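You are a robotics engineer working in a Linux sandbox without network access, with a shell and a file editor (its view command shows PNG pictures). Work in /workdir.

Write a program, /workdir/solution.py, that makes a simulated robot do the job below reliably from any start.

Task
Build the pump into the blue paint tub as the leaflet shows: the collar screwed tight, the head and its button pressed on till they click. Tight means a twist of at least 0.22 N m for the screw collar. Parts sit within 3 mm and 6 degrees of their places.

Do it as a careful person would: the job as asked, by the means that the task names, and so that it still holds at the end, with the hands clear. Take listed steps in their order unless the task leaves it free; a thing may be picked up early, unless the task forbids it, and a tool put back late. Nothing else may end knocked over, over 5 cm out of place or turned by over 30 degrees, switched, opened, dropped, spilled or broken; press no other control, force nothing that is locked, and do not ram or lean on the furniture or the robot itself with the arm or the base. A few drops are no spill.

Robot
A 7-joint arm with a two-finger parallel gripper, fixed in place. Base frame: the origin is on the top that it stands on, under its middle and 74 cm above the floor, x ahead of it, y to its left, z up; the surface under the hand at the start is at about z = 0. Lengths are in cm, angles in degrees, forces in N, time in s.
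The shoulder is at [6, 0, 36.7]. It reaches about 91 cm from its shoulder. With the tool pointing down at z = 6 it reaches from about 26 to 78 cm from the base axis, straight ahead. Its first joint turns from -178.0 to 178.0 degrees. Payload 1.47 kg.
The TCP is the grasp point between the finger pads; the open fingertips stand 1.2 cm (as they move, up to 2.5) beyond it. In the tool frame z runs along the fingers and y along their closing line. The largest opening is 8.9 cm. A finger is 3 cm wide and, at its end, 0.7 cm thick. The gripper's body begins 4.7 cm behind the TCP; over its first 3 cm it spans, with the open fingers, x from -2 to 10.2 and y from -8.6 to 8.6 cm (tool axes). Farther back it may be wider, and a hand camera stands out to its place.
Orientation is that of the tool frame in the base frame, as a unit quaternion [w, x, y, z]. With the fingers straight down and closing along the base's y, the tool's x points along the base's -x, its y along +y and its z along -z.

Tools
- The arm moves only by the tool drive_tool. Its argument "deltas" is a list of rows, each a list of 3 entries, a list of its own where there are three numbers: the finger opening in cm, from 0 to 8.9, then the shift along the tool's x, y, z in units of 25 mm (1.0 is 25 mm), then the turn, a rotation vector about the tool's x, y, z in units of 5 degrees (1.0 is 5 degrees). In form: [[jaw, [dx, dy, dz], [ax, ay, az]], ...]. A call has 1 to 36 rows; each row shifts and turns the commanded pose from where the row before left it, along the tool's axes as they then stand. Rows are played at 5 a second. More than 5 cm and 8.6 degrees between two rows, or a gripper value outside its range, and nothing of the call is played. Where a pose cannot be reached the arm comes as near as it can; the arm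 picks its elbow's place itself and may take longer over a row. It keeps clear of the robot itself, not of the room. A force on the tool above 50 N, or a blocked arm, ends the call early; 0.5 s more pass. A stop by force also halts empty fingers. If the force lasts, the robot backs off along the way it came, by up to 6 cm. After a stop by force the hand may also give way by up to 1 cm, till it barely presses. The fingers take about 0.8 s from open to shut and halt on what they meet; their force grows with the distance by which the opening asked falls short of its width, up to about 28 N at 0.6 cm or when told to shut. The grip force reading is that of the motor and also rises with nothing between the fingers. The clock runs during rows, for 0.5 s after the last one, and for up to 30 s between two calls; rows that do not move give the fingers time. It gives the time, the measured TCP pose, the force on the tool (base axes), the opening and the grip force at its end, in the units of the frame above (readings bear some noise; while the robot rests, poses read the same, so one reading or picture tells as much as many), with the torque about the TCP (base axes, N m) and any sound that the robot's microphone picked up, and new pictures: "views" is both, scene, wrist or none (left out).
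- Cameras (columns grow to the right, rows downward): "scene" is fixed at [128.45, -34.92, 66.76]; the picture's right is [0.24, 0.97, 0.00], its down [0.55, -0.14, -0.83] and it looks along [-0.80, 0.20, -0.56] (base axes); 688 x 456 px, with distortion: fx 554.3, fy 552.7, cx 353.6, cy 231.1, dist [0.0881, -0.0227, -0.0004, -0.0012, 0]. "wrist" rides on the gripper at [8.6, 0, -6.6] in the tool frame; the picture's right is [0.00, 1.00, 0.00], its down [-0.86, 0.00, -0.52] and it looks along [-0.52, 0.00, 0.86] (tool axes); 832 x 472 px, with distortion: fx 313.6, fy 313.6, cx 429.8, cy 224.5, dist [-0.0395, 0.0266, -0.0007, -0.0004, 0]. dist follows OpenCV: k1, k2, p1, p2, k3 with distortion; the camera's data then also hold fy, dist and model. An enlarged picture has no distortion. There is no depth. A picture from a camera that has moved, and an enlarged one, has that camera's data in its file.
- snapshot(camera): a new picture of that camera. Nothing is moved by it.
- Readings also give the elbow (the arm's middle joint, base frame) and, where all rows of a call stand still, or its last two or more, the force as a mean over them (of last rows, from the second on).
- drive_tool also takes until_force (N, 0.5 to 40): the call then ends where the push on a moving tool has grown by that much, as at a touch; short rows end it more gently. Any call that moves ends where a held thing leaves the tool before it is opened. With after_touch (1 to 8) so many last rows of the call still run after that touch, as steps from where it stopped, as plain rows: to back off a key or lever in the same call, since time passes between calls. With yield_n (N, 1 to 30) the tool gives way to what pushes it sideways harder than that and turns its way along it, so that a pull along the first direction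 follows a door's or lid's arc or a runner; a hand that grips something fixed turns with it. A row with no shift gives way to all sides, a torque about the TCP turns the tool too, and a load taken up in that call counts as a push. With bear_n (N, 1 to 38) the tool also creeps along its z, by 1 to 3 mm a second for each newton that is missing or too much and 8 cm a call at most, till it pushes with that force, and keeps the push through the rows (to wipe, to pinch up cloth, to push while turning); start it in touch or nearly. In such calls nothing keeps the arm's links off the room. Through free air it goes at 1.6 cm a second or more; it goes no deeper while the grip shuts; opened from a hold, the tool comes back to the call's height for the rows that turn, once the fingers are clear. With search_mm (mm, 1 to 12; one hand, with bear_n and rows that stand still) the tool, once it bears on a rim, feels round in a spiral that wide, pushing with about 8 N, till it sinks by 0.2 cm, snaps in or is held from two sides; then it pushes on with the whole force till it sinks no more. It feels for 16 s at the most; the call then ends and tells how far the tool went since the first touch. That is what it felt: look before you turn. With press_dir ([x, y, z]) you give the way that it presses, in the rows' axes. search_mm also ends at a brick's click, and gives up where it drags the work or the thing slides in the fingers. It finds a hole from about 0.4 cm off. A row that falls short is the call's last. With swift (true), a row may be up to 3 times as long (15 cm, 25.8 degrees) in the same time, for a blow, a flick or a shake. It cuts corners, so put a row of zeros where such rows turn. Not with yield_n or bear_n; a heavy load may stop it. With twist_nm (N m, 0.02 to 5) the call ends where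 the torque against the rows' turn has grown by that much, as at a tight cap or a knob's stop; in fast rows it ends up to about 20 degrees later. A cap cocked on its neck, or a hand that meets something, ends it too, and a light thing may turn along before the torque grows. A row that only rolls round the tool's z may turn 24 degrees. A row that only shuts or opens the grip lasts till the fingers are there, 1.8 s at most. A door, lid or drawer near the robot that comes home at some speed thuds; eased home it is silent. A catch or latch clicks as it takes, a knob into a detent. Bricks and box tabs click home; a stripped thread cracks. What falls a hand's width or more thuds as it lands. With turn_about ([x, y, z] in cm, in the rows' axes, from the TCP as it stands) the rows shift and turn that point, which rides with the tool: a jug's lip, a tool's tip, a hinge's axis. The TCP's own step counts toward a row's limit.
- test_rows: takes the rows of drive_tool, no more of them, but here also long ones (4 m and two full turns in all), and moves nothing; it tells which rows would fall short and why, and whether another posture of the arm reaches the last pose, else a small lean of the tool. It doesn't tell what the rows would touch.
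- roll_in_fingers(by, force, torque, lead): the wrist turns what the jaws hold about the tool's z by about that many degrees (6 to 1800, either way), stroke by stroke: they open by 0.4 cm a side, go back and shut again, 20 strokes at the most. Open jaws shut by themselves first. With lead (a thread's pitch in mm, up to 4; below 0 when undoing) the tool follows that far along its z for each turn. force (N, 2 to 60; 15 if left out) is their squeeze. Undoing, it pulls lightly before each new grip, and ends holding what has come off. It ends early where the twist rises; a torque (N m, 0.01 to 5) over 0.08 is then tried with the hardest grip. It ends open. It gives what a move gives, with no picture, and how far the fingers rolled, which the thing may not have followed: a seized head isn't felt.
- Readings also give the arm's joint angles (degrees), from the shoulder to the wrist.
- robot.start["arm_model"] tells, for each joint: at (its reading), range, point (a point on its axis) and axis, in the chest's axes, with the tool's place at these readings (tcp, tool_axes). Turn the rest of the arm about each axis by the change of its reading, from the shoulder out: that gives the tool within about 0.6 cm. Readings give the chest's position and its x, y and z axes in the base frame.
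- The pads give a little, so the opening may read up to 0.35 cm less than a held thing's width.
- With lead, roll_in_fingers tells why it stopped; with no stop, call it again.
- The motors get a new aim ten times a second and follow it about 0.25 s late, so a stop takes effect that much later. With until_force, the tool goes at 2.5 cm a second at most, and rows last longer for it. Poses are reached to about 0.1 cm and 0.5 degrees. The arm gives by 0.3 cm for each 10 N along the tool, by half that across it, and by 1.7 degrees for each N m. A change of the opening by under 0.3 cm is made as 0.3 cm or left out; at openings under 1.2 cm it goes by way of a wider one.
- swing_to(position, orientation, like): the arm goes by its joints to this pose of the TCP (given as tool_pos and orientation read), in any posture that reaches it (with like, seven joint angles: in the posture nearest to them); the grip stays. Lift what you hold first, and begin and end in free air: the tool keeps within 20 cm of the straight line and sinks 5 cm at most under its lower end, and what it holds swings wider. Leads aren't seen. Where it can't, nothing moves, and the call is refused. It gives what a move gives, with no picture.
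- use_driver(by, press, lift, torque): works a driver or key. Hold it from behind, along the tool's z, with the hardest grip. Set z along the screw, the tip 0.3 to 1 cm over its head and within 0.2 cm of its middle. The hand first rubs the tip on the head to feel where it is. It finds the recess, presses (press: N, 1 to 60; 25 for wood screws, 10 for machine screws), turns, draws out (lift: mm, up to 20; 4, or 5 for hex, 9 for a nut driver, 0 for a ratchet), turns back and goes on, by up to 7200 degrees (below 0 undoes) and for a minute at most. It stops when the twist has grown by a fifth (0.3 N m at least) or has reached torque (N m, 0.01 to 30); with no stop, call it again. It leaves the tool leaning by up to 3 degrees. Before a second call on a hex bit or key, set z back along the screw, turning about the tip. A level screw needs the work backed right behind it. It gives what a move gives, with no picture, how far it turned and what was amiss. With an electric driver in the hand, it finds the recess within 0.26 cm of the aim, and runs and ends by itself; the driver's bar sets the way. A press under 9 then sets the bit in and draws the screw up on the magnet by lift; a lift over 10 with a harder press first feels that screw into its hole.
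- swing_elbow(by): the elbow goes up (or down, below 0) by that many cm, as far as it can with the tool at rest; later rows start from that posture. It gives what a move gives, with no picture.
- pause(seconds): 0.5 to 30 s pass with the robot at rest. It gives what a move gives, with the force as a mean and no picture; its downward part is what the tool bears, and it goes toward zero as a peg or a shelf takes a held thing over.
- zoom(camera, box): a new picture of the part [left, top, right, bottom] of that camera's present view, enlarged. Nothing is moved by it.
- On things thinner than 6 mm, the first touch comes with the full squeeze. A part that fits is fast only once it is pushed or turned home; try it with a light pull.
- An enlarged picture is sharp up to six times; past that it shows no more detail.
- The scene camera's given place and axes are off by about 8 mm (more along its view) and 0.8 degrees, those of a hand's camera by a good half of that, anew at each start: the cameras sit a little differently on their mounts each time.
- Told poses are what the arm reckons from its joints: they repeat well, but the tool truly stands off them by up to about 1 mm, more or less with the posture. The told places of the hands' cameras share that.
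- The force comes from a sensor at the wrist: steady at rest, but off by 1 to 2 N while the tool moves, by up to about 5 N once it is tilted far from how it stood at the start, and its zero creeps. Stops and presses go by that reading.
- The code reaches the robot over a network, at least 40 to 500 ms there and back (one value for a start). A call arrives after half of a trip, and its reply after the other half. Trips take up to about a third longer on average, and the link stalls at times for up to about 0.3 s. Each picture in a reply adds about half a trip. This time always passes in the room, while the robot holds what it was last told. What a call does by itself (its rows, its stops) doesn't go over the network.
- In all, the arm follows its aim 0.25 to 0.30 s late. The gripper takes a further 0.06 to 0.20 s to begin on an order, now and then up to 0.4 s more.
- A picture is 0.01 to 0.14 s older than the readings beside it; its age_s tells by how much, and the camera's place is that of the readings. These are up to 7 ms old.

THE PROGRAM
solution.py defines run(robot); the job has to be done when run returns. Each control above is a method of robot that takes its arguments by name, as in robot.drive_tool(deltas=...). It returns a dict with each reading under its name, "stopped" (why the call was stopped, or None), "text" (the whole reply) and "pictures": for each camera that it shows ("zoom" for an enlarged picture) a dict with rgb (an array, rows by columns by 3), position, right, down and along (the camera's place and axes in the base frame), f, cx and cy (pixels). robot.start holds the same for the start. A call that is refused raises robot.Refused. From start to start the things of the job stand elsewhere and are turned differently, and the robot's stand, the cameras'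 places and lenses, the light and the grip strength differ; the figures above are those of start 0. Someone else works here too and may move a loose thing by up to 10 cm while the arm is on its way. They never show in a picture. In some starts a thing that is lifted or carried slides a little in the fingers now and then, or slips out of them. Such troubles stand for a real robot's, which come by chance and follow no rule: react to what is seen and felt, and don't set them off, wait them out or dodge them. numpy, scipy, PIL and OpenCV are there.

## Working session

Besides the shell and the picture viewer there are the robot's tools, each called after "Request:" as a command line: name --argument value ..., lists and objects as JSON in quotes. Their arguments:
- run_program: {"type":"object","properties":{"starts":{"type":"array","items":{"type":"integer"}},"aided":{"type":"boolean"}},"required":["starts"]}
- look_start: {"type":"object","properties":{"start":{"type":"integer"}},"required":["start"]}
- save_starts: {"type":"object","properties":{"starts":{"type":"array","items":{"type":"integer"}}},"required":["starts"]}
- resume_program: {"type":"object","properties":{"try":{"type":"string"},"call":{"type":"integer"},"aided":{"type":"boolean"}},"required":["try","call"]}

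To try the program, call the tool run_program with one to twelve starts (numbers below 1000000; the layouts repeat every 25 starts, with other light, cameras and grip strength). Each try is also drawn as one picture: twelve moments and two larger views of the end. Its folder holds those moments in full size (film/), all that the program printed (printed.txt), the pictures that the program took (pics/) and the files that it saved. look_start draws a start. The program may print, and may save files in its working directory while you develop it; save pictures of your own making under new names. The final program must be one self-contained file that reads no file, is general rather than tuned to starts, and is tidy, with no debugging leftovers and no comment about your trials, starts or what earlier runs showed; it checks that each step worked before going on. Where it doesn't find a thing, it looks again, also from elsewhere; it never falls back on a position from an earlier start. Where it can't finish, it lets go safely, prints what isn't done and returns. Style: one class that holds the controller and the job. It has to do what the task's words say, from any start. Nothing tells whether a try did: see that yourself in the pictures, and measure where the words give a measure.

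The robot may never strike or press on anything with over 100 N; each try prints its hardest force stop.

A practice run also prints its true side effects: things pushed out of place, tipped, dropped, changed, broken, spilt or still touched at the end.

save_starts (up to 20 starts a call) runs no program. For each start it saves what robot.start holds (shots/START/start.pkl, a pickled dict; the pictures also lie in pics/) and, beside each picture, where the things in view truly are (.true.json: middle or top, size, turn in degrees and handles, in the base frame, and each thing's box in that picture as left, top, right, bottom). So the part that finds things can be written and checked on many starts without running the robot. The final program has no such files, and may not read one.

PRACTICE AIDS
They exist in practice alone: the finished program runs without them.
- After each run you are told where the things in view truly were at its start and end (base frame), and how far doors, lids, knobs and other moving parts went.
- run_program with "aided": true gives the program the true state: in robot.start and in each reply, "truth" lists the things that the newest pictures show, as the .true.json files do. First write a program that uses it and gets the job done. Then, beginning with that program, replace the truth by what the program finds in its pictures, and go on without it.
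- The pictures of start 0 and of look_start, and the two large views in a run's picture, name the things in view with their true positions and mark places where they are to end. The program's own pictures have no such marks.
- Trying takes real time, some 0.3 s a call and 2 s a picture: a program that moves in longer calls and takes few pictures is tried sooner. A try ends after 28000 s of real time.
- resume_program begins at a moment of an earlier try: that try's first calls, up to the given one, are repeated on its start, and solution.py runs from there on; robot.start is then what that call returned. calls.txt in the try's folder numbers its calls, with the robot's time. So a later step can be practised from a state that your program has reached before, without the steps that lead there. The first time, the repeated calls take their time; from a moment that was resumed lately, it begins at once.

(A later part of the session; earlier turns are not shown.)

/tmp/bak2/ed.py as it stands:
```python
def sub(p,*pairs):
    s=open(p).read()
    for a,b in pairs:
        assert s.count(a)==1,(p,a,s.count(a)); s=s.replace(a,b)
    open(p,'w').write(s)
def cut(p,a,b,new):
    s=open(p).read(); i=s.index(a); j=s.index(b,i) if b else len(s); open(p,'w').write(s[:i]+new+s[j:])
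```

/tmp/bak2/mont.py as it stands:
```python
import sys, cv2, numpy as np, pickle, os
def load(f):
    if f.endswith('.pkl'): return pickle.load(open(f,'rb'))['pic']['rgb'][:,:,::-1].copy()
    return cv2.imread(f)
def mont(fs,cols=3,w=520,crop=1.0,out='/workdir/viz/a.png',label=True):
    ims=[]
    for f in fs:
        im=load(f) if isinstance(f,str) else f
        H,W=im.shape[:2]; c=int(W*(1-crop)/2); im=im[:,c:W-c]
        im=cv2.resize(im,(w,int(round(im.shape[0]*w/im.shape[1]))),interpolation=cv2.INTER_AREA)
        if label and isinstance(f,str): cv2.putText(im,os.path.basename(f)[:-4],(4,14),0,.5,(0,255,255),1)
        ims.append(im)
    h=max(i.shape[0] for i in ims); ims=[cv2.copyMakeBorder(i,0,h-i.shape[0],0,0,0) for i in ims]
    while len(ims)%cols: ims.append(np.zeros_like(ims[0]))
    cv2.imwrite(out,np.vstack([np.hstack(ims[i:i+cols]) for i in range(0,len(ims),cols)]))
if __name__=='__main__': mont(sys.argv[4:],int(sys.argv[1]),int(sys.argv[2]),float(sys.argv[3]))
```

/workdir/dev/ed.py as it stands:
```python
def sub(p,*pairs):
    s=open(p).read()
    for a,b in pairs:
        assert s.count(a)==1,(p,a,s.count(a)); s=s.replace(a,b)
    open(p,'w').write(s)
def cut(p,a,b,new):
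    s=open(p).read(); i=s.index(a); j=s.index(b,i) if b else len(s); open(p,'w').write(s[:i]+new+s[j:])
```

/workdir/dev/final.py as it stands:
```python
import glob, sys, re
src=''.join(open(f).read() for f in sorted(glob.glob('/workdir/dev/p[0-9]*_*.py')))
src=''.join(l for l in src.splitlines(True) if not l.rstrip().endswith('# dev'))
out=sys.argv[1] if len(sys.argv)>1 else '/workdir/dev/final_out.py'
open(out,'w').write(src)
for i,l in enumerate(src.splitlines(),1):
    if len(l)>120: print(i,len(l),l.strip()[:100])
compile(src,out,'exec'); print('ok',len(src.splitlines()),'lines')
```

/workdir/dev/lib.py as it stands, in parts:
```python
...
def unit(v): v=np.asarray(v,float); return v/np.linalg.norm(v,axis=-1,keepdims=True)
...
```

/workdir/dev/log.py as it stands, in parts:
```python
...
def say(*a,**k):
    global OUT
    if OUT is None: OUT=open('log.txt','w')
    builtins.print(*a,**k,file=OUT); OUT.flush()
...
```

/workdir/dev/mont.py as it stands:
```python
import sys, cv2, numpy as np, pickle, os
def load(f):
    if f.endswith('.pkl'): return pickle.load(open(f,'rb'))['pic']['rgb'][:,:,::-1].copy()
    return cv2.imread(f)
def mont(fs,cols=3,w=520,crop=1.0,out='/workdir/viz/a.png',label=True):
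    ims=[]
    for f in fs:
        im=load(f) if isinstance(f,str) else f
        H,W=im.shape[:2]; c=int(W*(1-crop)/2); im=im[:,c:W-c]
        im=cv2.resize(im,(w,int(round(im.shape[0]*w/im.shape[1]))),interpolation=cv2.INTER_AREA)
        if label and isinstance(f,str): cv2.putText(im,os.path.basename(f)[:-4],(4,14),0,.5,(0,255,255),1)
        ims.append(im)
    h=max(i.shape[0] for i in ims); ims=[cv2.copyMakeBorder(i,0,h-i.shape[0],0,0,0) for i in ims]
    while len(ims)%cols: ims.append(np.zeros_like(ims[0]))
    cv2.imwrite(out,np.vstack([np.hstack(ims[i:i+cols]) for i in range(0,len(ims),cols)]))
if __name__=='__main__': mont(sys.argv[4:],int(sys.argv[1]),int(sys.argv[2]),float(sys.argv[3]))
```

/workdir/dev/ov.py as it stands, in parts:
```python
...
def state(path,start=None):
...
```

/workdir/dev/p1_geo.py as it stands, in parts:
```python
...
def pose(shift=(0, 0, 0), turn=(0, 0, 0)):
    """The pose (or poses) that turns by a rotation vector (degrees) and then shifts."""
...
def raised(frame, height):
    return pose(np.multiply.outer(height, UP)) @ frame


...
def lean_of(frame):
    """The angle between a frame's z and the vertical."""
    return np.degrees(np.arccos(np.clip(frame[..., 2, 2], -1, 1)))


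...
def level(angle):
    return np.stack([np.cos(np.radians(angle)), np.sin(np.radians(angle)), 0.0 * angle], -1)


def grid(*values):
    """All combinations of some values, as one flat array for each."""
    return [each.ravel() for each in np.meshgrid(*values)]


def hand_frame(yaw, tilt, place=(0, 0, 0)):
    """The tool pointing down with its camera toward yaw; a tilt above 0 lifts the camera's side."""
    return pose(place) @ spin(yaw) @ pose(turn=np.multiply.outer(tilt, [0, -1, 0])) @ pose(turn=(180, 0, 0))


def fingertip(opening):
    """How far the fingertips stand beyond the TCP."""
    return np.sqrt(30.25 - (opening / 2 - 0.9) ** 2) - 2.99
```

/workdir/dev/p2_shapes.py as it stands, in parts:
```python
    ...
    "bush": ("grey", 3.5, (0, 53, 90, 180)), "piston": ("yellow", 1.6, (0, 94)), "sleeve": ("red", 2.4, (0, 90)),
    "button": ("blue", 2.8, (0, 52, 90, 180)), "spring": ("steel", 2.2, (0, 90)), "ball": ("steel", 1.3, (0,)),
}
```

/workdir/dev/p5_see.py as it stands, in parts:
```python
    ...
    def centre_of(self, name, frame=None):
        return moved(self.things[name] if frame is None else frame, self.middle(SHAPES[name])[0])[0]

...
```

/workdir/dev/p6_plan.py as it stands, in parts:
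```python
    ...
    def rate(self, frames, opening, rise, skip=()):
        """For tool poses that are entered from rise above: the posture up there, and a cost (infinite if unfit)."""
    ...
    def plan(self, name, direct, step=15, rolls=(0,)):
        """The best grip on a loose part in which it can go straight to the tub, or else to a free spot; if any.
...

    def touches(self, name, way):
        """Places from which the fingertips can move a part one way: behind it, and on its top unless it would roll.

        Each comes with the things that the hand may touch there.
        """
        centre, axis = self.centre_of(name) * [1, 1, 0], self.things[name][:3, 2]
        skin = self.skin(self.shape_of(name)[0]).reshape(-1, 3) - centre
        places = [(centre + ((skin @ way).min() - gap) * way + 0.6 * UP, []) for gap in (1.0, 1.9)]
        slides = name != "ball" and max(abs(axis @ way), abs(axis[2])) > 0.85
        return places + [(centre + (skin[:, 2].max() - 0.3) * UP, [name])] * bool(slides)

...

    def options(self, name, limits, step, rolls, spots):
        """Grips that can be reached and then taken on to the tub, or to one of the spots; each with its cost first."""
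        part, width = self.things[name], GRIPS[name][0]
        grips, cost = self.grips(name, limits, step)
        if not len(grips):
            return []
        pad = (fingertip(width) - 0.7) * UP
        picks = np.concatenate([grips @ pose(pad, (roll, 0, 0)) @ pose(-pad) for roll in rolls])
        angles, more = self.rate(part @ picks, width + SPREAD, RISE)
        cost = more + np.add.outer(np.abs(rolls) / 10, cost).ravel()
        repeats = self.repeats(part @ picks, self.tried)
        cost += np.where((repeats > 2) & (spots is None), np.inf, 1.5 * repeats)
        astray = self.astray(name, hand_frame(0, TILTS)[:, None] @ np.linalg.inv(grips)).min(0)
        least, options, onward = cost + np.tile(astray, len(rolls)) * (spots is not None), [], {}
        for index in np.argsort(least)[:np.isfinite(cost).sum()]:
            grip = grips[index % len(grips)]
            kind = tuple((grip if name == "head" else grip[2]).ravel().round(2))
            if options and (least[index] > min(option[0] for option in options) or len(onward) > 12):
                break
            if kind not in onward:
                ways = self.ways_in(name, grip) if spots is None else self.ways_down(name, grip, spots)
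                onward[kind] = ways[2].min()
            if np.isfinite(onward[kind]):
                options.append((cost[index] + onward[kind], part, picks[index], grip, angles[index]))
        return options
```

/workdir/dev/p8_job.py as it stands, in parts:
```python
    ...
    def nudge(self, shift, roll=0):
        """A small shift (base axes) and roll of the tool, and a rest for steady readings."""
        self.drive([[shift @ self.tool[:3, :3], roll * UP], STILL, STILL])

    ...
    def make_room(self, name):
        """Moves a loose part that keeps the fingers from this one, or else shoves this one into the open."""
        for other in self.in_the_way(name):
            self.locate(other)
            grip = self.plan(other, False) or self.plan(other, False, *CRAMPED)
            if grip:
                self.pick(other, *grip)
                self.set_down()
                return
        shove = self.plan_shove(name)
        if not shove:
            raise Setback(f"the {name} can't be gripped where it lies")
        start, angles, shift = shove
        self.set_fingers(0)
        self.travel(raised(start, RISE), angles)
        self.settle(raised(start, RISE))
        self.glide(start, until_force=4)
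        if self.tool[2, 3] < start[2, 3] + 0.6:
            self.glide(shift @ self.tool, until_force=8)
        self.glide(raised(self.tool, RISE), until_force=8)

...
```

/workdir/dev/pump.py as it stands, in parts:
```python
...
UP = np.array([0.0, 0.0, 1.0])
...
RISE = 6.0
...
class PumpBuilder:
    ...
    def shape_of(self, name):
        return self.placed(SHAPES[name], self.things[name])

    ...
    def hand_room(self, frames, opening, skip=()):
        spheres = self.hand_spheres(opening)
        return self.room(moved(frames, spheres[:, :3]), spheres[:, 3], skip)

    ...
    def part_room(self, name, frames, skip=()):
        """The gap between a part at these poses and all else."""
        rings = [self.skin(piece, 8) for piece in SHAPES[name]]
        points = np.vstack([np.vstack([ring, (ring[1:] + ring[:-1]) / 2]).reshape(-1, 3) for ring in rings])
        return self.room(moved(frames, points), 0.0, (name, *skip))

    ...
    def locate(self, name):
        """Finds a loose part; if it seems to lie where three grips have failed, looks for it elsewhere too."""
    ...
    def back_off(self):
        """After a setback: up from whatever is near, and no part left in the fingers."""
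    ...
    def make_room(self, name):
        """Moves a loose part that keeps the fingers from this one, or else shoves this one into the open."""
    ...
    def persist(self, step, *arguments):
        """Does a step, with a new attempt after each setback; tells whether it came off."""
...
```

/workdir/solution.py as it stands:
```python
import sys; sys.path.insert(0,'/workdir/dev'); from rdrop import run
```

View /workdir/runs/033_start35/film.png

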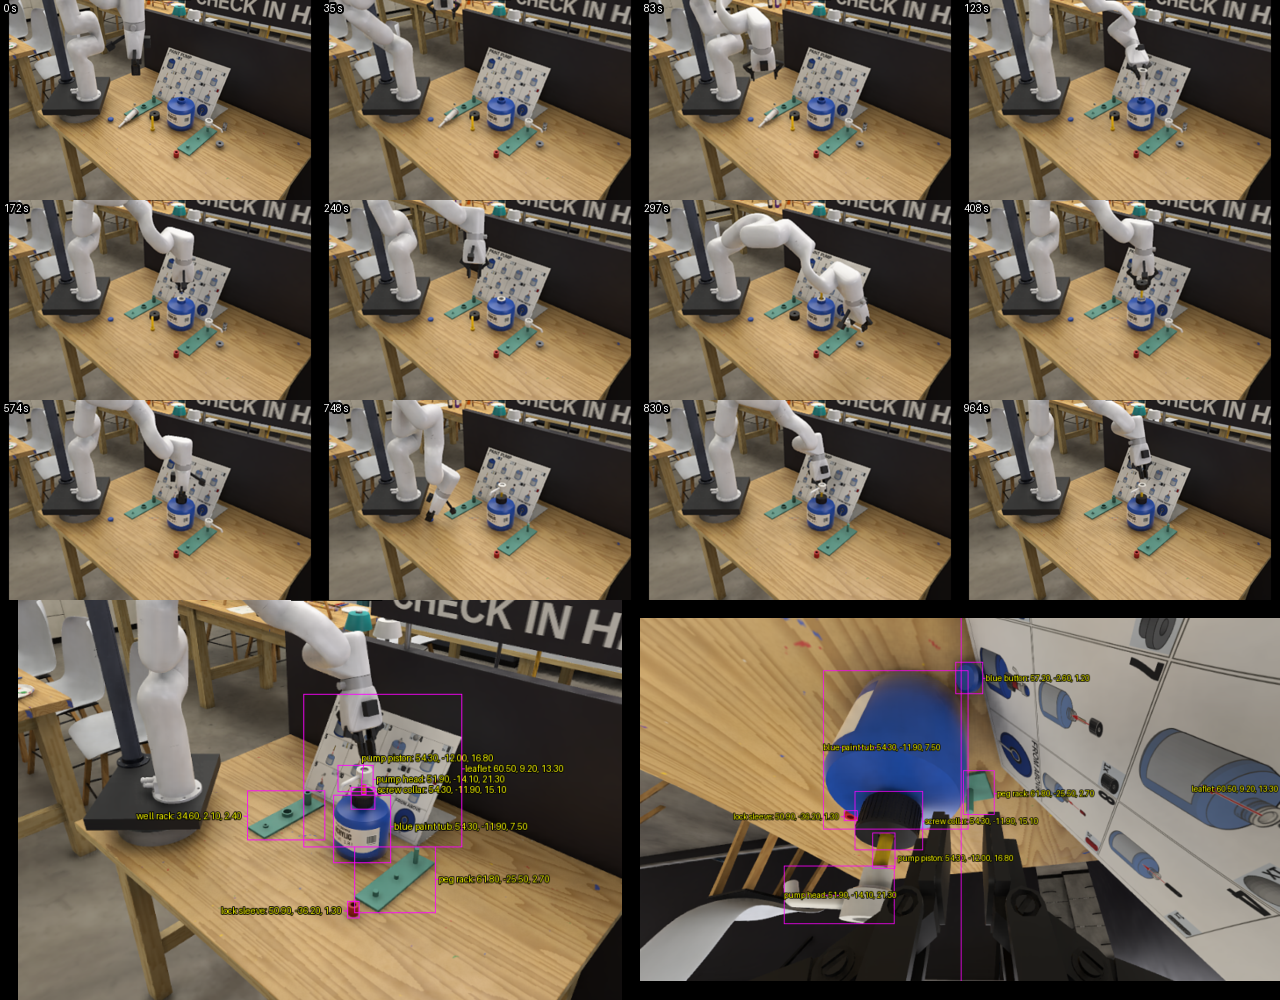

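```bash
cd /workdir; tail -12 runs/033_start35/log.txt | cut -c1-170
```

```text
[53|921|119|v25] !! setback: the button can't be gripped where it lies
[54|930|124|v25] == button 232 220
   stack ['scene'] [0.07 0.06] 0.51 err [ 0.04 -0.16 -0.  ] 
[62|939|135|v26] locate button 0.91 ['0.41@55', '0.36@0', '0.30@180'] [57.88 -2.68  0.73] err [-0.01 -0.19  0.01] lean 55/44
[72|955|152|v27] locate button 0.85 ['0.92@44', '0.36@0', '0.28@180'] [57.9  -2.82  0.53] err [ 0.11 -0.17 -0.06] lean 44/44
   plan button direct  NONE 0.1s
   plan button REGRASP  NONE 0.1s
   plan button direct cramped NONE 0.1s
   plan button REGRASP cramped NONE 0.3s
   SHOVE button None 2s
[72|955|155|v30] !! setback: the button can't be gripped where it lies
[73|964|160|v30] !! FAILED button
```

```bash
cd /workdir/dev; python - <<'E'
from ed import *
cut('p6_plan.py','    def touches(self, name, way):','    def options(self, name','''    def shoves(self, name):
        """Clear paths of a part over the table, each with a place for the fingertips and what they touch there.

        The places behind the part come first, then that on its top.
        """
        centre, ways = self.centre_of(name) * [1, 1, 0], level(np.arange(0, 360, 20.0))
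        skin = self.skin(self.shape_of(name)[0]).reshape(-1, 3) - centre
        ways = ways[np.argsort(-self.room(centre + 6 * ways[:, None] + 8 * UP, 0.0, [name]))]
        for gap, length, way in itertools.product((1.0, 1.9, None), (6, 9, 13), ways):
            path = pose(np.outer(np.linspace(0, length, 7), way))
            room = self.part_room(name, raised(path @ self.things[name], 0.5))
            on_table = np.any(np.linalg.norm(self.table - centre - length * way, axis=1) < 9)
            if on_table and room.min() > min(room[0] - 0.2, 0.3):
                place = ((skin @ way).min() - gap) * way + 0.6 * UP if gap else (skin[:, 2].max() - 0.3) * UP
                yield path, centre + place, [] if gap else [name]

    def plan_shove(self, name):
        """A way to shove or drag a part with the shut fingers to where it can be gripped; if any.

        It is given as the tool's first pose, the posture over that, and the shift from there as a pose.
        """
        lying, (yaws, tilts) = self.things[name], grid(np.arange(0, 360, 15), np.arange(-40, 71, 10))
        tips = hand_frame(yaws, tilts) @ pose(np.outer(np.sign(tilts), [1.5, 0, 0]) - fingertip(0) * UP)
        for path, place, skip in self.shoves(name):
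            frames, way = pose(place) @ tips, unit(path[-1, :3, 3])
            angles, cost = self.rate(frames, 0, RISE, skip)
            for step, rise in zip(path[1:], (0, 0, 0, 0, 0, RISE)):
                free = np.isfinite(cost)
                cost[free] += self.rate(step @ frames[free], 0, rise, [name])[1]
            best = np.argmin(cost - 3 * abs(frames[:, :3, 1] @ way))
            self.things[name] = pose(-way) @ path[-1] @ lying
            freed = np.isfinite(cost[best]) and (self.plan(name, True) or self.plan(name, False))
            self.things[name] = lying
            if freed:
                return frames[best], angles[best], path[-1]
        return None

''')
E
cat > t52.py <<'E'
from ov import *
for f in sorted(glob.glob('/workdir/runs/033_start35/*shove_button.pkl'))[:3]:
    self,V,T=state(f); name='button'
    r=self.plan_shove(name); print(r and (r[0][:3,3],180-lean_of(r[0]),r[2][:2,3]))
lying, (yaws, tilts) = self.things[name], grid(np.arange(0, 360, 15), np.arange(-40, 71, 10))
tips = hand_frame(yaws, tilts) @ pose(np.outer(np.sign(tilts), [1.5, 0, 0]) - fingertip(0) * UP)
for path,place,skip in self.shoves(name):
    frames=pose(place)@tips
    angles, cost = self.rate(frames, 0, RISE,skip); n=[int(np.isfinite(cost).sum())]
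    for step in path[1:]:
        free = np.isfinite(cost)
        cost[free] += self.rate(step @ frames[free], 0, 0, [name])[1]; n.append(int(np.isfinite(cost).sum()))
    print(path[-1,:2,3],skip,n,'best hand room %.1f %.1f'%(self.hand_room(frames,0,skip).max(),np.min([self.hand_room(raised(frames,k),0,skip) for k in (0,1.5,3,6)],0).max()))
E
OMP_NUM_THREADS=1 python t52.py
```

```text
(array([56.56, -2.32,  5.  ]), np.float64(50.0), array([-5.64,  2.05]))
(array([56.53, -2.3 ,  5.06]), np.float64(50.0), array([-5.64,  2.05]))
(array([56.52, -2.27,  5.05]), np.float64(50.0), array([-5.64,  2.05]))
[-4.6   3.86] [] [0, 0, 0, 0, 0, 0, 0] best hand room -0.9 -0.9
[-5.64  2.05] [] [0, 0, 0, 0, 0, 0, 0] best hand room -1.2 -1.2
[-6.  0.] [] [0, 0, 0, 0, 0, 0, 0] best hand room -1.2 -1.2
[-6.89  5.79] [] [0, 0, 0, 0, 0, 0, 0] best hand room -0.9 -0.9
[-8.46  3.08] [] [0, 0, 0, 0, 0, 0, 0] best hand room -1.2 -1.2
[-9.  0.] [] [0, 0, 0, 0, 0, 0, 0] best hand room -1.2 -1.2
[-9.96  8.36] [] [0, 0, 0, 0, 0, 0, 0] best hand room -0.9 -0.9
[-12.22   4.45] [] [0, 0, 0, 0, 0, 0, 0] best hand room -1.2 -1.2
[-13.   0.] [] [0, 0, 0, 0, 0, 0, 0] best hand room -1.2 -1.2
[-4.6   3.86] [] [0, 0, 0, 0, 0, 0, 0] best hand room -1.2 -1.2
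[-5.64  2.05] [] [0, 0, 0, 0, 0, 0, 0] best hand room -1.1 -1.5
[-6.  0.] [] [0, 0, 0, 0, 0, 0, 0] best hand room -1.2 -1.2
[-6.89  5.79] [] [0, 0, 0, 0, 0, 0, 0] best hand room -1.2 -1.2
[-8.46  3.08] [] [0, 0, 0, 0, 0, 0, 0] best hand room -1.1 -1.5
[-9.  0.] [] [0, 0, 0, 0, 0, 0, 0] best hand room -1.2 -1.2
[-9.96  8.36] [] [0, 0, 0, 0, 0, 0, 0] best hand room -1.2 -1.2
[-12.22   4.45] [] [0, 0, 0, 0, 0, 0, 0] best hand room -1.1 -1.5
[-13.   0.] [] [0, 0, 0, 0, 0, 0, 0] best hand room -1.2 -1.2
[-4.6   3.86] ['button'] [2, 2, 1, 1, 1, 1, 1] best hand room 0.3 0.3
[-5.64  2.05] ['button'] [2, 2, 1, 1, 1, 1, 1] best hand room 0.3 0.3
[-6.  0.] ['button'] [2, 2, 1, 1, 1, 1, 1] best hand room 0.3 0.3
[-6.89  5.79] ['button'] [2, 1, 1, 1, 1, 1, 1] best hand room 0.3 0.3
[-8.46  3.08] ['button'] [2, 2, 1, 1, 1, 1, 1] best hand room 0.3 0.3
[-9.  0.] ['button'] [2, 2, 1, 1, 1, 1, 1] best hand room 0.3 0.3
[-9.96  8.36] ['button'] [2, 1, 1, 1, 1, 1, 1] best hand room 0.3 0.3
[-12.22   4.45] ['button'] [2, 1, 1, 1, 1, 1, 1] best hand room 0.3 0.3
[-13.   0.] ['button'] [2, 1, 1, 1, 1, 1, 1] best hand room 0.3 0.3
```

Request:
resume_program --try "028_start35" --call 590 --aided true

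```text
start 35: the program ran to its end; ended at 1715 s after 551 calls; force stops 0; side effects: none; picture: runs/034_start35/film.png
truly, at the start (base frame, cm): blue paint tub middle [54.3, -12.0, 7.5], turned -45.0 degrees; pump barrel middle [26.8, -9.9, 1.8], turned 142.0 degrees; valve ball middle [29.3, 5.8, 0.7], turned -9.0 degrees; pump spring middle [76.1, -17.6, 2.0], turned -104.0 degrees; pump piston middle [40.0, -17.4, 4.3], turned -93.0 degrees; guide bush middle [71.1, -29.8, 1.0], turned 74.0 degrees; lock sleeve middle [50.7, -36.0, 1.3], turned -136.0 degrees; screw collar middle [40.9, -6.9, 1.5], turned -45.0 degrees; pump head middle [69.6, -21.7, 5.6], turned 47.0 degrees; blue button middle [17.9, -9.1, 0.9], turned -76.0 degrees
truly, at the end (base frame, cm): blue paint tub middle [54.3, -11.9, 7.5], turned -49.0 degrees; pump piston middle [54.3, -12.0, 16.8], turned -157.0 degrees; lock sleeve middle [50.9, -36.2, 1.3], turned -135.0 degrees; screw collar middle [54.3, -11.9, 15.1], turned 64.0 degrees; pump head middle [51.9, -14.1, 21.3], turned -50.0 degrees; blue button middle [57.4, -2.7, 1.2], turned 75.0 degrees; leaflet middle [60.5, 9.2, 13.3], turned -45.0 degrees; well rack middle [34.6, 2.1, 2.4], turned -45.0 degrees; peg rack middle [61.8, -25.5, 2.7], turned -43.0 degrees
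[131|1039|194|v13] setback: the button was not found
[241|1212|356|v22] setback: the button was not found
[251|1229|377|v26] setback: the button can't be gripped where it lies
[331|1356|484|v30] setback: the button was not found
[340|1370|500|v34] setback: the button can't be gripped where it lies
[441|1539|655|v42] setback: the button was not found
[543|1707|814|v50] setback: the button was not found
[545|1715|819|v50] FAILED button
```

```bash
cd /workdir; cut -c1-170 runs/034_start35/log.txt | head -40; python dev/mont.py 3 520 1 $(ls runs/034_start35/v0*_loc_button_0.jpg | head -6)
```

```text
   MOVED button [54.2, -1.3, 0.9] [57.2, -2.6, 1.2] 75.0 77.0 1
[1|823|1|v1] == button 117 117
   stack ['scene'] [0.07 0.05] 0.51 err [ 0.04 -0.16 -0.  ] 
[8|831|11|v2] locate button 0.90 ['0.49@55', '0.45@80', '0.36@0'] [57.86 -2.67  0.72] err [-0.02 -0.22  0.01] lean 55/44
[18|845|24|v3] locate button 0.84 ['0.91@45', '0.39@49', '0.36@0'] [57.92 -2.83  0.55] err [ 0.13 -0.17 -0.04] lean 45/44
   plan button direct  NONE 0.1s
   plan button REGRASP  NONE 0.1s
   plan button direct cramped NONE 0.1s
   plan button REGRASP cramped NONE 0.2s
   SHOVE button (array([56.55, -2.32,  5.02]), 'tilt 50', array([-5.64,  2.05])) 3s
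[39|884|54|v6] locate button 0.90 ['0.58@80', '0.44@52', '0.44@48'] [56.88 -3.82  1.26] err [-0.24 -0.33  0.2 ] lean 80/33
   plan button direct  NONE 0.1s
   plan button REGRASP  NONE 0.1s
   plan button direct cramped NONE 0.1s
   plan button REGRASP cramped NONE 0.2s
   SHOVE button (array([55.98, -2.35,  5.19]), 'tilt 60', array([-13.,   0.])) 5s
[59|928|88|v9] locate button 0.94 ['0.49@52', '0.42@49', '0.47@84'] [57.1  -3.81  0.77] err [-0.25 -0.44  0.08] lean 52/33
[69|944|103|v10] locate button 0.62 ['0.50@0', '0.52@50', '0.38@92'] [57.37 -2.92  0.02] err [-0.03 -0.22 -0.33] lean 0/33
[91|976|134|v11] locate button 0.95 ['0.44@46', '0.48@0', '0.50@83'] [58.23 -3.26  0.51] err [ 0.24 -0.43 -0.1 ] lean 46/33
   REFUSED swing_to it found no way there; nothing moved [-55.  -6.  -4.  98.  -1.  74.   1.] [-90. -44.  -0. 138.  -8.  72.  31.] [  3. -31.  45.]
[131|1039|194|v12] locate button 0.65 ['0.54@0', '0.52@51', '0.44@49'] [57.38 -2.9   0.03] err [-0.02 -0.2  -0.32] lean 0/33
[131|1039|194|v13] !! setback: the button was not found
[133|1047|199|v13] == button 366 223
   stack ['scene'] [0.07 0.06] 0.51 err [ 0.04 -0.16 -0.  ] 
[141|1056|210|v14] locate button 0.85 ['0.53@82', '0.43@53', '0.42@48'] [57.01 -3.93  1.28] err [-0.2  -0.42  0.21] lean 82/33
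[151|1071|225|v15] locate button 0.66 ['0.56@41', '0.39@50', '0.53@80'] [58.05 -3.11  0.54] err [ 0.16 -0.13 -0.02] lean 41/33
   plan button direct  NONE 0.0s
   plan button REGRASP  NONE 0.1s
   plan button direct cramped NONE 0.1s
   plan button REGRASP cramped NONE 0.2s
   SHOVE button (array([56.78, -2.38,  5.02]), 'tilt 50', array([-5.64,  2.05])) 3s
[170|1104|257|v18] locate button 0.92 ['0.48@49', '0.55@81', '0.45@51'] [58.   -2.76  0.73] err [-0.02 -0.21  0.09] lean 49/33
[180|1118|273|v19] locate button 0.74 ['0.42@49', '0.40@50', '0.40@83'] [58.07 -2.91  0.58] err [ 0.04 -0.29 -0.06] lean 49/33
[202|1149|303|v20] locate button 0.90 ['0.50@0', '0.47@50', '0.44@85'] [57.39 -2.93 -0.  ] err [-0.01 -0.23 -0.35] lean 0/33
   REFUSED swing_to it found no way there; nothing moved [-54.  -6.  -5.  97.  -1.  75.   1.] [-90. -44.  -0. 138.  -8.  72.  31.] [  3. -31.  45.]
[241|1212|356|v21] locate button 0.68 ['0.50@0', '0.44@49', '0.39@85'] [57.39 -2.9   0.02] err [-0.01 -0.2  -0.33] lean 0/33
[241|1212|356|v22] !! setback: the button was not found
[243|1219|361|v22] == button 379 317
   stack ['scene'] [0.07 0.05] 0.50 err [ 0.04 -0.17 -0.  ] 
[251|1229|372|v23] locate button 0.92 ['0.58@50', '0.43@50', '0.50@0'] [57.87 -3.47  0.59] err [ 0.08 -0.26 -0.06] lean 50/33
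```

View /workdir/viz/a.png

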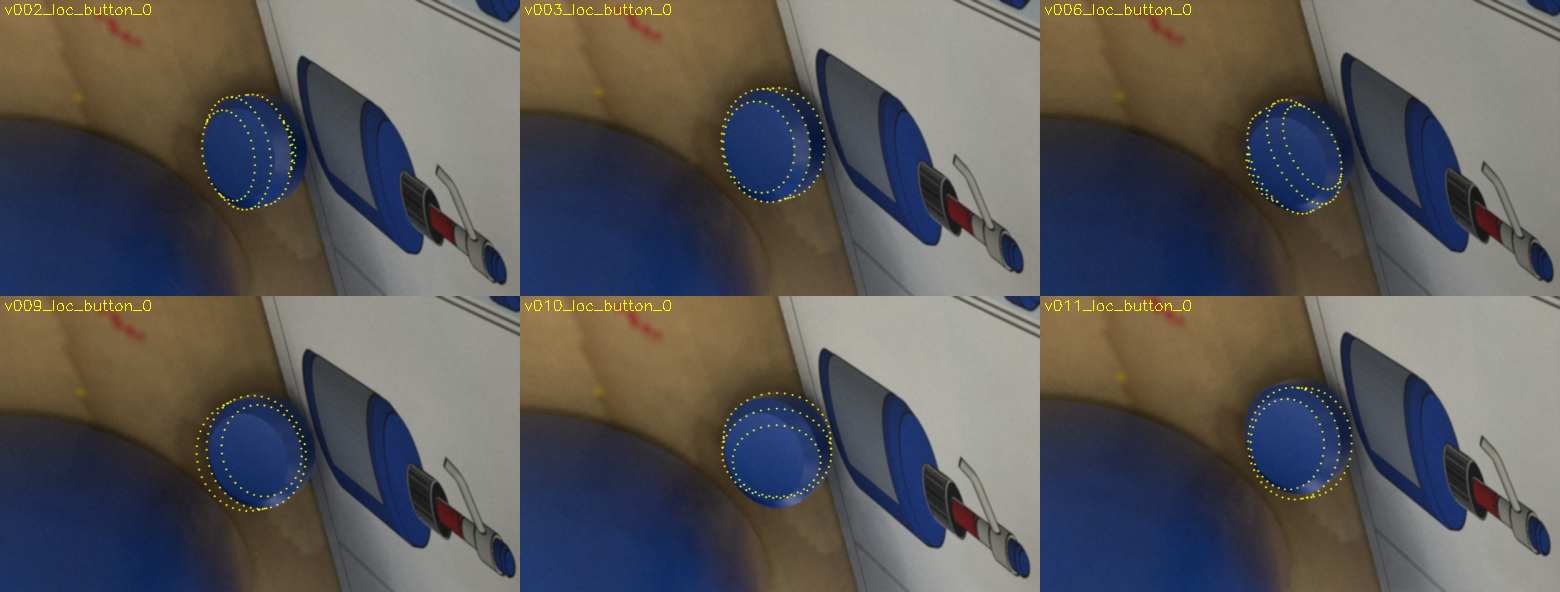

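```bash
cd /workdir/dev; cat > pr4.py <<'E'
from log import *
class P(Log):
    def in_the_way(s,n): return []
    def shoves(s,n): return (x for x in super().shoves(n) if bool(x[2])==s.top)
    def glide(s,T,*a,**k):
        r=super().glide(T,*a,**k)
        if k: say('      glide',T[:3,3],'->',s.tool[:3,3],s.reading['force'],s.reading['stopped'])
        return r
def run(robot):
    b=P(robot); b.persist(b.survey)
    for n,top in (('ball',False),('button',True),('bush',False),('sleeve',True),('collar',True),('button',False),('spring',False),('bush',True)):
        b.top=top; b.now=n; b.tried=[]
        try:
            b.locate(n); t=b.truth[n]; b.make_room(n); b.locate(n); u=b.truth[n]
            pump.print(n,'top' if top else 'behind',np.subtract(u['centre'],t['centre']).round(1),t['tilt'],u['tilt'])
        except Setback as e: pump.print(n,e); b.back_off()
E
OMP_NUM_THREADS=1 python -c "import pr4"; echo "import sys; sys.path.insert(0,'/workdir/dev'); from pr4 import run" > ../solution.py
```

```text
(no output)
```

Request:
run_program --starts '[84,91]' --aided true

```text
start 84: the program ran to its end; ended at 426 s after 213 calls; force stops 0; side effects: none; picture: runs/035_start84/film.png
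truly, at the start (base frame, cm): blue paint tub middle [41.6, 36.3, 7.5], turned 148.0 degrees; pump barrel middle [39.0, 14.1, 1.5], turned 176.0 degrees; valve ball middle [39.9, 22.4, 0.7], turned 171.0 degrees; pump spring middle [56.4, 31.3, 2.0], turned -19.0 degrees; pump piston middle [12.2, 45.4, 4.3], turned 16.0 degrees; guide bush middle [75.1, 31.0, 1.0], turned -169.0 degrees; lock sleeve middle [85.6, 14.7, 1.3], turned -59.0 degrees; screw collar middle [31.3, 17.6, 1.5], turned -92.0 degrees; pump head middle [67.3, 39.3, 5.6], turned 94.0 degrees; blue button middle [7.9, 40.2, 0.9], turned 50.0 degrees; well rack middle [23.0, 31.0, 2.4], turned 0.0 degrees
truly, at the end (base frame, cm): blue paint tub middle [41.6, 36.3, 7.5], turned 148.0 degrees; pump barrel middle [39.0, 14.1, 1.5], turned 176.0 degrees; pump piston middle [12.2, 45.4, 4.3], turned 16.0 degrees; guide bush middle [82.3, 31.8, 1.4], turned -112.0 degrees; lock sleeve middle [85.5, 14.9, 1.3], turned -52.0 degrees; pump head middle [67.3, 39.3, 5.6], turned 94.0 degrees; blue button middle [11.2, 37.8, 0.9], turned 88.0 degrees; peg rack middle [64.6, 31.1, 2.7], turned 3.0 degrees; leaflet middle [43.0, 57.7, 13.3], turned 0.0 degrees
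[59|121|130|v5] ball behind [-4.8  0.5  0. ] 58 79
[80|161|171|v8] button top [ 0.2 -0.3  0. ] 0 0
[104|209|215|v11] bush behind [5.7 0.  0. ] 0 0
[128|258|257|v14] sleeve top [-0.1  0.2  0. ] 0 0
[150|298|299|v17] collar top [-0.5  1.9  0. ] 0 0
[172|340|340|v20] button behind [ 3.1 -2.1  0. ] 0 0
[190|378|378|v23] spring behind [-1.5 -4.6  0. ] 0 0
[213|426|418|v26] bush top [1.5 0.8 0.4] 0 54

start 91: the program ran to its end; ended at 349 s after 198 calls; force stops 0; side effects: none; picture: runs/035_start91/film.png
truly, at the start (base frame, cm): blue paint tub middle [48.0, 30.9, 7.5], turned -152.0 degrees; pump barrel middle [2.0, 34.1, 1.5], turned -67.0 degrees; valve ball middle [34.7, 14.1, 0.7], turned -78.0 degrees; pump spring middle [50.3, 10.3, 2.0], turned 99.0 degrees; pump piston middle [21.8, 22.5, 5.1], turned 135.0 degrees; guide bush middle [73.6, 22.4, 1.0], turned 93.0 degrees; lock sleeve middle [65.9, 11.5, 1.3], turned -179.0 degrees; screw collar middle [42.6, 12.4, 1.5], turned -96.0 degrees; pump head middle [66.2, 34.0, 5.6], turned 90.0 degrees; blue button middle [7.2, 27.7, 0.9], turned 45.0 degrees; leaflet middle [42.7, 52.5, 13.3], turned 0.0 degrees; well rack middle [24.7, 26.1, 2.4], turned 3.0 degrees
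truly, at the end (base frame, cm): blue paint tub middle [48.0, 30.9, 7.5], turned -152.0 degrees; pump barrel middle [2.0, 34.1, 1.5], turned -67.0 degrees; valve ball middle [34.7, 19.5, 0.7], turned 38.0 degrees; pump spring middle [53.5, 13.7, 2.0], turned 70.0 degrees; pump piston middle [21.8, 22.5, 5.1], turned 135.0 degrees; guide bush middle [80.6, 17.6, 1.0], turned 71.0 degrees; lock sleeve middle [66.0, 11.3, 1.3], turned 156.0 degrees; screw collar middle [38.3, 8.8, 1.5], turned -96.0 degrees; pump head middle [66.2, 34.0, 5.6], turned 90.0 degrees; blue button middle [11.2, 31.1, 0.9], turned 72.0 degrees; peg rack middle [63.0, 26.0, 2.7], turned 0.0 degrees
[50|90|95|v5] ball behind [0.  5.4 0. ] 0 108
[71|128|134|v8] button top [0.5 0.4 0. ] 0 0
[92|166|175|v11] bush behind [ 1.2 -4.9  0. ] 0 0
[113|200|212|v14] sleeve top [ 0.1 -0.2  0. ] 0 0
[134|233|248|v17] collar top [-4.3 -3.6  0. ] 0 0
[156|273|287|v20] button behind [3.5 3.  0. ] 0 0
[177|312|333|v23] spring behind [3.2 3.4 0. ] 0 0
[198|349|366|v26] bush top [5.8 0.1 0. ] 0 0
```

```bash
cd /workdir; for s in 84 91; do grep -E "SHOVE|glide|!!" runs/035_start$s/log.txt | grep -B4 " top " | cut -c1-190 | grep -v "^--"; done
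```

```text
   SHOVE button (array([ 7.9 , 40.09,  3.84]), 'tilt 0', array([ 3. , -5.2])) 1s
      glide [ 7.9  40.09  3.84] -> [ 7.9  40.1   4.13] [-0.4, -0.1, 0.9] stopped in row 3: the force on the tool changed by as much as was asked; the commanded pose now lies on the row's lin
      glide [10.9  34.9   4.13] -> [10.87 34.88  4.12] [-0.2, -0.2, 0.2] None
      glide [10.87 34.88 10.12] -> [10.89 34.92 10.12] [-0.3, -0.1, 0.3] None
[80|161|171|v8] !! button top [ 0.2 -0.3  0. ] 0 0
   SHOVE sleeve (array([84.18, 14.5 ,  4.76]), 'tilt 60', array([4.6 , 3.86])) 1s
      glide [84.18 14.5   4.76] -> [84.24 14.52  5.06] [0.1, 0.1, 0.5] stopped in row 4: the force on the tool changed by as much as was asked; the commanded pose now lies on the row's line,
      glide [88.84 18.38  5.06] -> [88.78 18.28  5.06] [0.0, -0.2, 0.1] None
      glide [88.78 18.28 11.06] -> [88.79 18.35 11.07] [0.2, 0.2, -0.1] None
[128|258|257|v14] !! sleeve top [-0.1  0.2  0. ] 0 0
   SHOVE collar (array([30.71, 17.48,  5.55]), 'tilt 20', array([-1.04,  5.91])) 1s
      glide [30.71 17.48  5.55] -> [30.7  17.49  5.58] [-0.2, -0.1, 0.4] stopped in row 3: the force on the tool changed by as much as was asked; the commanded pose now lies on the row's lin
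      glide [29.66 23.4   5.58] -> [30.34 19.36  5.64] [-0.3, 0.1, 0.3] stopped in row 2: the force on the tool changed by as much as was asked; the commanded pose now lies on the row's line
      glide [30.34 19.36 11.64] -> [30.27 19.41 11.6 ] [-0.3, -0.1, 0.2] None
[150|298|299|v17] !! collar top [-0.5  1.9  0. ] 0 0
   SHOVE bush (array([79.99, 30.37,  4.39]), 'tilt 50', array([1.04, 5.91])) 2s
      glide [79.99 30.37  4.39] -> [80.   30.37  4.54] [-0.2, 0.7, -0.1] stopped in row 4: the force on the tool changed by as much as was asked; the commanded pose now lies on the row's lin
      glide [81.04 36.28  4.54] -> [81.04 36.26  4.56] [0.0, 0.9, -0.3] None
      glide [81.04 36.26 10.56] -> [80.97 36.31 10.51] [0.0, 0.8, -0.3] None
[213|426|418|v26] !! bush top [1.5 0.8 0.4] 0 54
   SHOVE button (array([ 7.31, 27.64,  4.31]), 'tilt 30', array([4.6 , 3.86])) 1s
      glide [ 7.31 27.64  4.31] -> [ 7.32 27.64  4.55] [-0.1, -0.3, 1.2] stopped in row 4: the force on the tool changed by as much as was asked; the commanded pose now lies on the row's lin
      glide [11.92 31.5   4.55] -> [12.   31.43  4.51] [-0.4, 0.0, 0.2] None
      glide [12.   31.43 10.51] -> [11.94 31.41 10.56] [-0.1, -0.1, 0.1] None
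[71|128|134|v8] !! button top [0.5 0.4 0. ] 0 0
   SHOVE sleeve (array([64.92, 12.01,  4.98]), 'tilt 10', array([-3. , -5.2])) 1s
      glide [64.92 12.01  4.98] -> [64.89 12.02  5.12] [0.2, -0.2, 0.7] stopped in row 4: the force on the tool changed by as much as was asked; the commanded pose now lies on the row's line
      glide [61.89  6.82  5.12] -> [61.85  6.74  5.15] [0.3, -0.2, 0.4] None
      glide [61.85  6.74 11.15] -> [61.88  6.79 11.16] [0.2, -0.3, 0.4] None
[113|200|212|v14] !! sleeve top [ 0.1 -0.2  0. ] 0 0
   SHOVE collar (array([41.78, 13.18,  5.45]), 'tilt 10', array([-4.6 , -3.86])) 1s
      glide [41.78 13.18  5.45] -> [41.85 13.17  5.5 ] [0.1, 0.0, 1.6] None
      glide [37.25  9.31  5.5 ] -> [37.3   9.38  5.62] [2.0, 0.6, 5.1] None
      glide [37.3   9.38 11.62] -> [37.26  9.3  11.42] [0.2, -0.1, 0.1] None
[134|233|248|v17] !! collar top [-4.3 -3.6  0. ] 0 0
   SHOVE bush (array([74.73, 17.61,  4.6 ]), 'tilt 30', array([6., 0.])) 1s
      glide [74.73 17.61  4.6 ] -> [74.66 17.72  4.54] [0.2, 0.0, 0.2] None
      glide [80.66 17.72  4.54] -> [80.75 17.76  4.68] [-0.1, 0.4, 0.1] None
      glide [80.75 17.76 10.68] -> [80.61 17.75 10.58] [-0.1, -0.2, 0.1] None
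[198|349|366|v26] !! bush top [5.8 0.1 0. ] 0 0
```

```bash
cd /workdir/dev; python - <<'E'
from ed import *
sub('p8_job.py',('''        self.glide(start, until_force=4)
        if self.tool[2, 3] < start[2, 3] + 0.6:
            self.glide(shift @ self.tool, until_force=8)
''','''        touched = self.glide(start, until_force=4)
        if self.tool[2, 3] < start[2, 3] + 0.6:
            self.nudge(-0.2 * UP * touched)
            self.glide(shift @ self.tool, until_force=12)
'''))
sub('pr4.py',("(('ball',False),('button',True),('bush',False),('sleeve',True),('collar',True),('button',False),('spring',False),('bush',True))","(('button',True),('sleeve',True),('collar',True),('bush',True),('spring',True),('ball',True))"))
E
OMP_NUM_THREADS=1 python -c "import pr4"
```

```text
(no output)
```

Request:
run_program --starts '[84,91]' --aided true

```text
start 84: the program ran to its end; ended at 342 s after 169 calls; force stops 0; side effects: none; picture: runs/036_start84/film.png
truly, at the start (base frame, cm): blue paint tub middle [41.6, 36.3, 7.5], turned 148.0 degrees; pump barrel middle [39.0, 14.1, 1.5], turned 176.0 degrees; valve ball middle [39.9, 22.4, 0.7], turned 171.0 degrees; pump spring middle [56.4, 31.3, 2.0], turned -19.0 degrees; pump piston middle [12.2, 45.4, 4.3], turned 16.0 degrees; guide bush middle [75.1, 31.0, 1.0], turned -169.0 degrees; lock sleeve middle [85.6, 14.7, 1.3], turned -59.0 degrees; screw collar middle [31.3, 17.6, 1.5], turned -92.0 degrees; pump head middle [67.3, 39.3, 5.6], turned 94.0 degrees; blue button middle [7.9, 40.2, 0.9], turned 50.0 degrees; well rack middle [23.0, 31.0, 2.4], turned 0.0 degrees
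truly, at the end (base frame, cm): blue paint tub middle [41.6, 36.3, 7.5], turned 148.0 degrees; pump barrel middle [39.0, 14.1, 1.5], turned 176.0 degrees; valve ball middle [41.1, 22.4, 0.7], turned 45.0 degrees; pump spring middle [55.9, 28.7, 1.1], turned -14.0 degrees; pump piston middle [12.2, 45.4, 4.3], turned 16.0 degrees; guide bush middle [80.4, 32.9, 1.0], turned -164.0 degrees; lock sleeve middle [84.8, 26.0, 1.2], turned -66.0 degrees; screw collar middle [30.2, 23.3, 1.5], turned -92.0 degrees; pump head middle [67.3, 39.3, 5.6], turned 94.0 degrees; blue button middle [10.8, 35.3, 0.9], turned 50.0 degrees; well rack middle [23.0, 31.0, 2.4], turned 0.0 degrees; peg rack middle [64.6, 31.1, 2.7], turned 3.0 degrees; leaflet middle [43.0, 57.7, 13.3], turned 0.0 degrees
[58|129|138|v5] button top [ 2.9 -4.9  0. ] 0 0
[80|174|181|v8] sleeve top [-0.8 11.3 -0.1] 0 90
[103|216|221|v11] collar top [-1.1  5.7  0. ] 0 0
[124|258|256|v14] bush top [5.3 1.9 0. ] 0 0
[146|302|296|v17] spring top [-0.5 -2.6 -0.9] 0 90
[169|342|330|v20] ball top [1.2 0.  0. ] 58 98

start 91: the program ran to its end; ended at 279 s after 156 calls; force stops 0; side effects: none; picture: runs/036_start91/film.png
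truly, at the start (base frame, cm): blue paint tub middle [48.0, 30.9, 7.5], turned -152.0 degrees; pump barrel middle [2.0, 34.1, 1.5], turned -67.0 degrees; valve ball middle [34.7, 14.1, 0.7], turned -78.0 degrees; pump spring middle [50.3, 10.3, 2.0], turned 99.0 degrees; pump piston middle [21.8, 22.5, 5.1], turned 135.0 degrees; guide bush middle [73.6, 22.4, 1.0], turned 93.0 degrees; lock sleeve middle [65.9, 11.5, 1.3], turned -179.0 degrees; screw collar middle [42.6, 12.4, 1.5], turned -96.0 degrees; pump head middle [66.2, 34.0, 5.6], turned 90.0 degrees; blue button middle [7.2, 27.7, 0.9], turned 45.0 degrees; leaflet middle [42.7, 52.5, 13.3], turned 0.0 degrees; well rack middle [24.7, 26.1, 2.4], turned 3.0 degrees
truly, at the end (base frame, cm): blue paint tub middle [48.0, 30.9, 7.5], turned -152.0 degrees; pump barrel middle [2.0, 34.1, 1.5], turned -67.0 degrees; valve ball middle [34.4, 15.2, 0.7], turned 138.0 degrees; pump spring middle [52.8, 11.4, 1.1], turned 114.0 degrees; pump piston middle [21.8, 22.5, 5.1], turned 135.0 degrees; guide bush middle [79.3, 22.3, 1.0], turned 98.0 degrees; lock sleeve middle [71.7, 11.6, 1.3], turned -179.0 degrees; screw collar middle [39.9, 7.4, 1.5], turned -96.0 degrees; pump head middle [66.2, 34.0, 5.6], turned 90.0 degrees; blue button middle [8.9, 29.0, 0.9], turned 44.0 degrees; well rack middle [24.7, 26.1, 2.4], turned 3.0 degrees; peg rack middle [63.0, 26.0, 2.7], turned 0.0 degrees; leaflet middle [42.7, 52.5, 13.3], turned 0.0 degrees
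[51|94|98|v5] button top [1.7 1.3 0. ] 0 0
[74|134|136|v8] sleeve top [5.8 0.1 0. ] 0 0
[96|170|175|v11] collar top [-2.7 -5.   0. ] 0 0
[118|204|209|v14] bush top [ 5.7 -0.1  0. ] 0 0
[137|242|250|v17] spring top [ 2.5  1.1 -0.9] 0 90
[156|279|277|v20] ball top [-0.3  1.1  0. ] 0 101
```

```bash
cd /workdir; for n in button bush; do echo $n; grep -H "locate $n" runs/*/log.txt | sed -E 's/^runs\/([^/]*)\/.*lean [0-9]+\/([0-9]+).*/\1 \2/' | awk '$2>0 && $2<179' | sort | uniq -c; done
```

```text
button
     24 026_start58 90
      8 033_start35 44
     26 034_start35 33
      2 034_start35 44
bush
      2 018_start27 54
      1 018_start27 55
      1 018_start8 4
      1 035_start84 54
```

```bash
cd /workdir/dev; python - <<'E'
from ed import *
sub('p2_shapes.py',('(0, 52, 90, 180)','(0, 45, 90, 180)'))
E
python final.py && cp final_out.py ../solution.py && cp final_out.py final_v4.py; cd ..; python -m pyflakes solution.py 2>&1 | head; grep -n "dev\b" solution.py | head; sed -n '/def shoves/,/def options/p' solution.py
```

```text
ok 1845 lines
python3.13: No module named pyflakes
    def shoves(self, name):
        """Clear paths of a part over the table, each with a place for the fingertips and what they touch there.

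        The places behind the part come first, then that on its top.
        """
        centre, ways = self.centre_of(name) * [1, 1, 0], level(np.arange(0, 360, 20.0))
        skin = self.skin(self.shape_of(name)[0]).reshape(-1, 3) - centre
        ways = ways[np.argsort(-self.room(centre + 6 * ways[:, None] + 8 * UP, 0.0, [name]))]
        for gap, length, way in itertools.product((1.0, 1.9, None), (6, 9, 13), ways):
            path = pose(np.outer(np.linspace(0, length, 7), way))
            room = self.part_room(name, raised(path @ self.things[name], 0.5))
            on_table = np.any(np.linalg.norm(self.table - centre - length * way, axis=1) < 9)
            if on_table and room.min() > min(room[0] - 0.2, 0.3):
                place = ((skin @ way).min() - gap) * way + 0.6 * UP if gap else (skin[:, 2].max() - 0.3) * UP
                yield path, centre + place, [] if gap else [name]

    def plan_shove(self, name):
        """A way to shove or drag a part with the shut fingers to where it can be gripped; if any.

        It is given as the tool's first pose, the posture over that, and the shift from there as a pose.
        """
        lying, (yaws, tilts) = self.things[name], grid(np.arange(0, 360, 15), np.arange(-40, 71, 10))
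        tips = hand_frame(yaws, tilts) @ pose(np.outer(np.sign(tilts), [1.5, 0, 0]) - fingertip(0) * UP)
        for path, place, skip in self.shoves(name):
            frames, way = pose(place) @ tips, unit(path[-1, :3, 3])
            angles, cost = self.rate(frames, 0, RISE, skip)
            for step, rise in zip(path[1:], (0, 0, 0, 0, 0, RISE)):
                free = np.isfinite(cost)
                cost[free] += self.rate(step @ frames[free], 0, rise, [name])[1]
            best = np.argmin(cost - 3 * abs(frames[:, :3, 1] @ way))
            self.things[name] = pose(-way) @ path[-1] @ lying
            freed = np.isfinite(cost[best]) and (self.plan(name, True) or self.plan(name, False))
            self.things[name] = lying
            if freed:
                return frames[best], angles[best], path[-1]
        return None

    def options(self, name, limits, step, rolls, spots):
```

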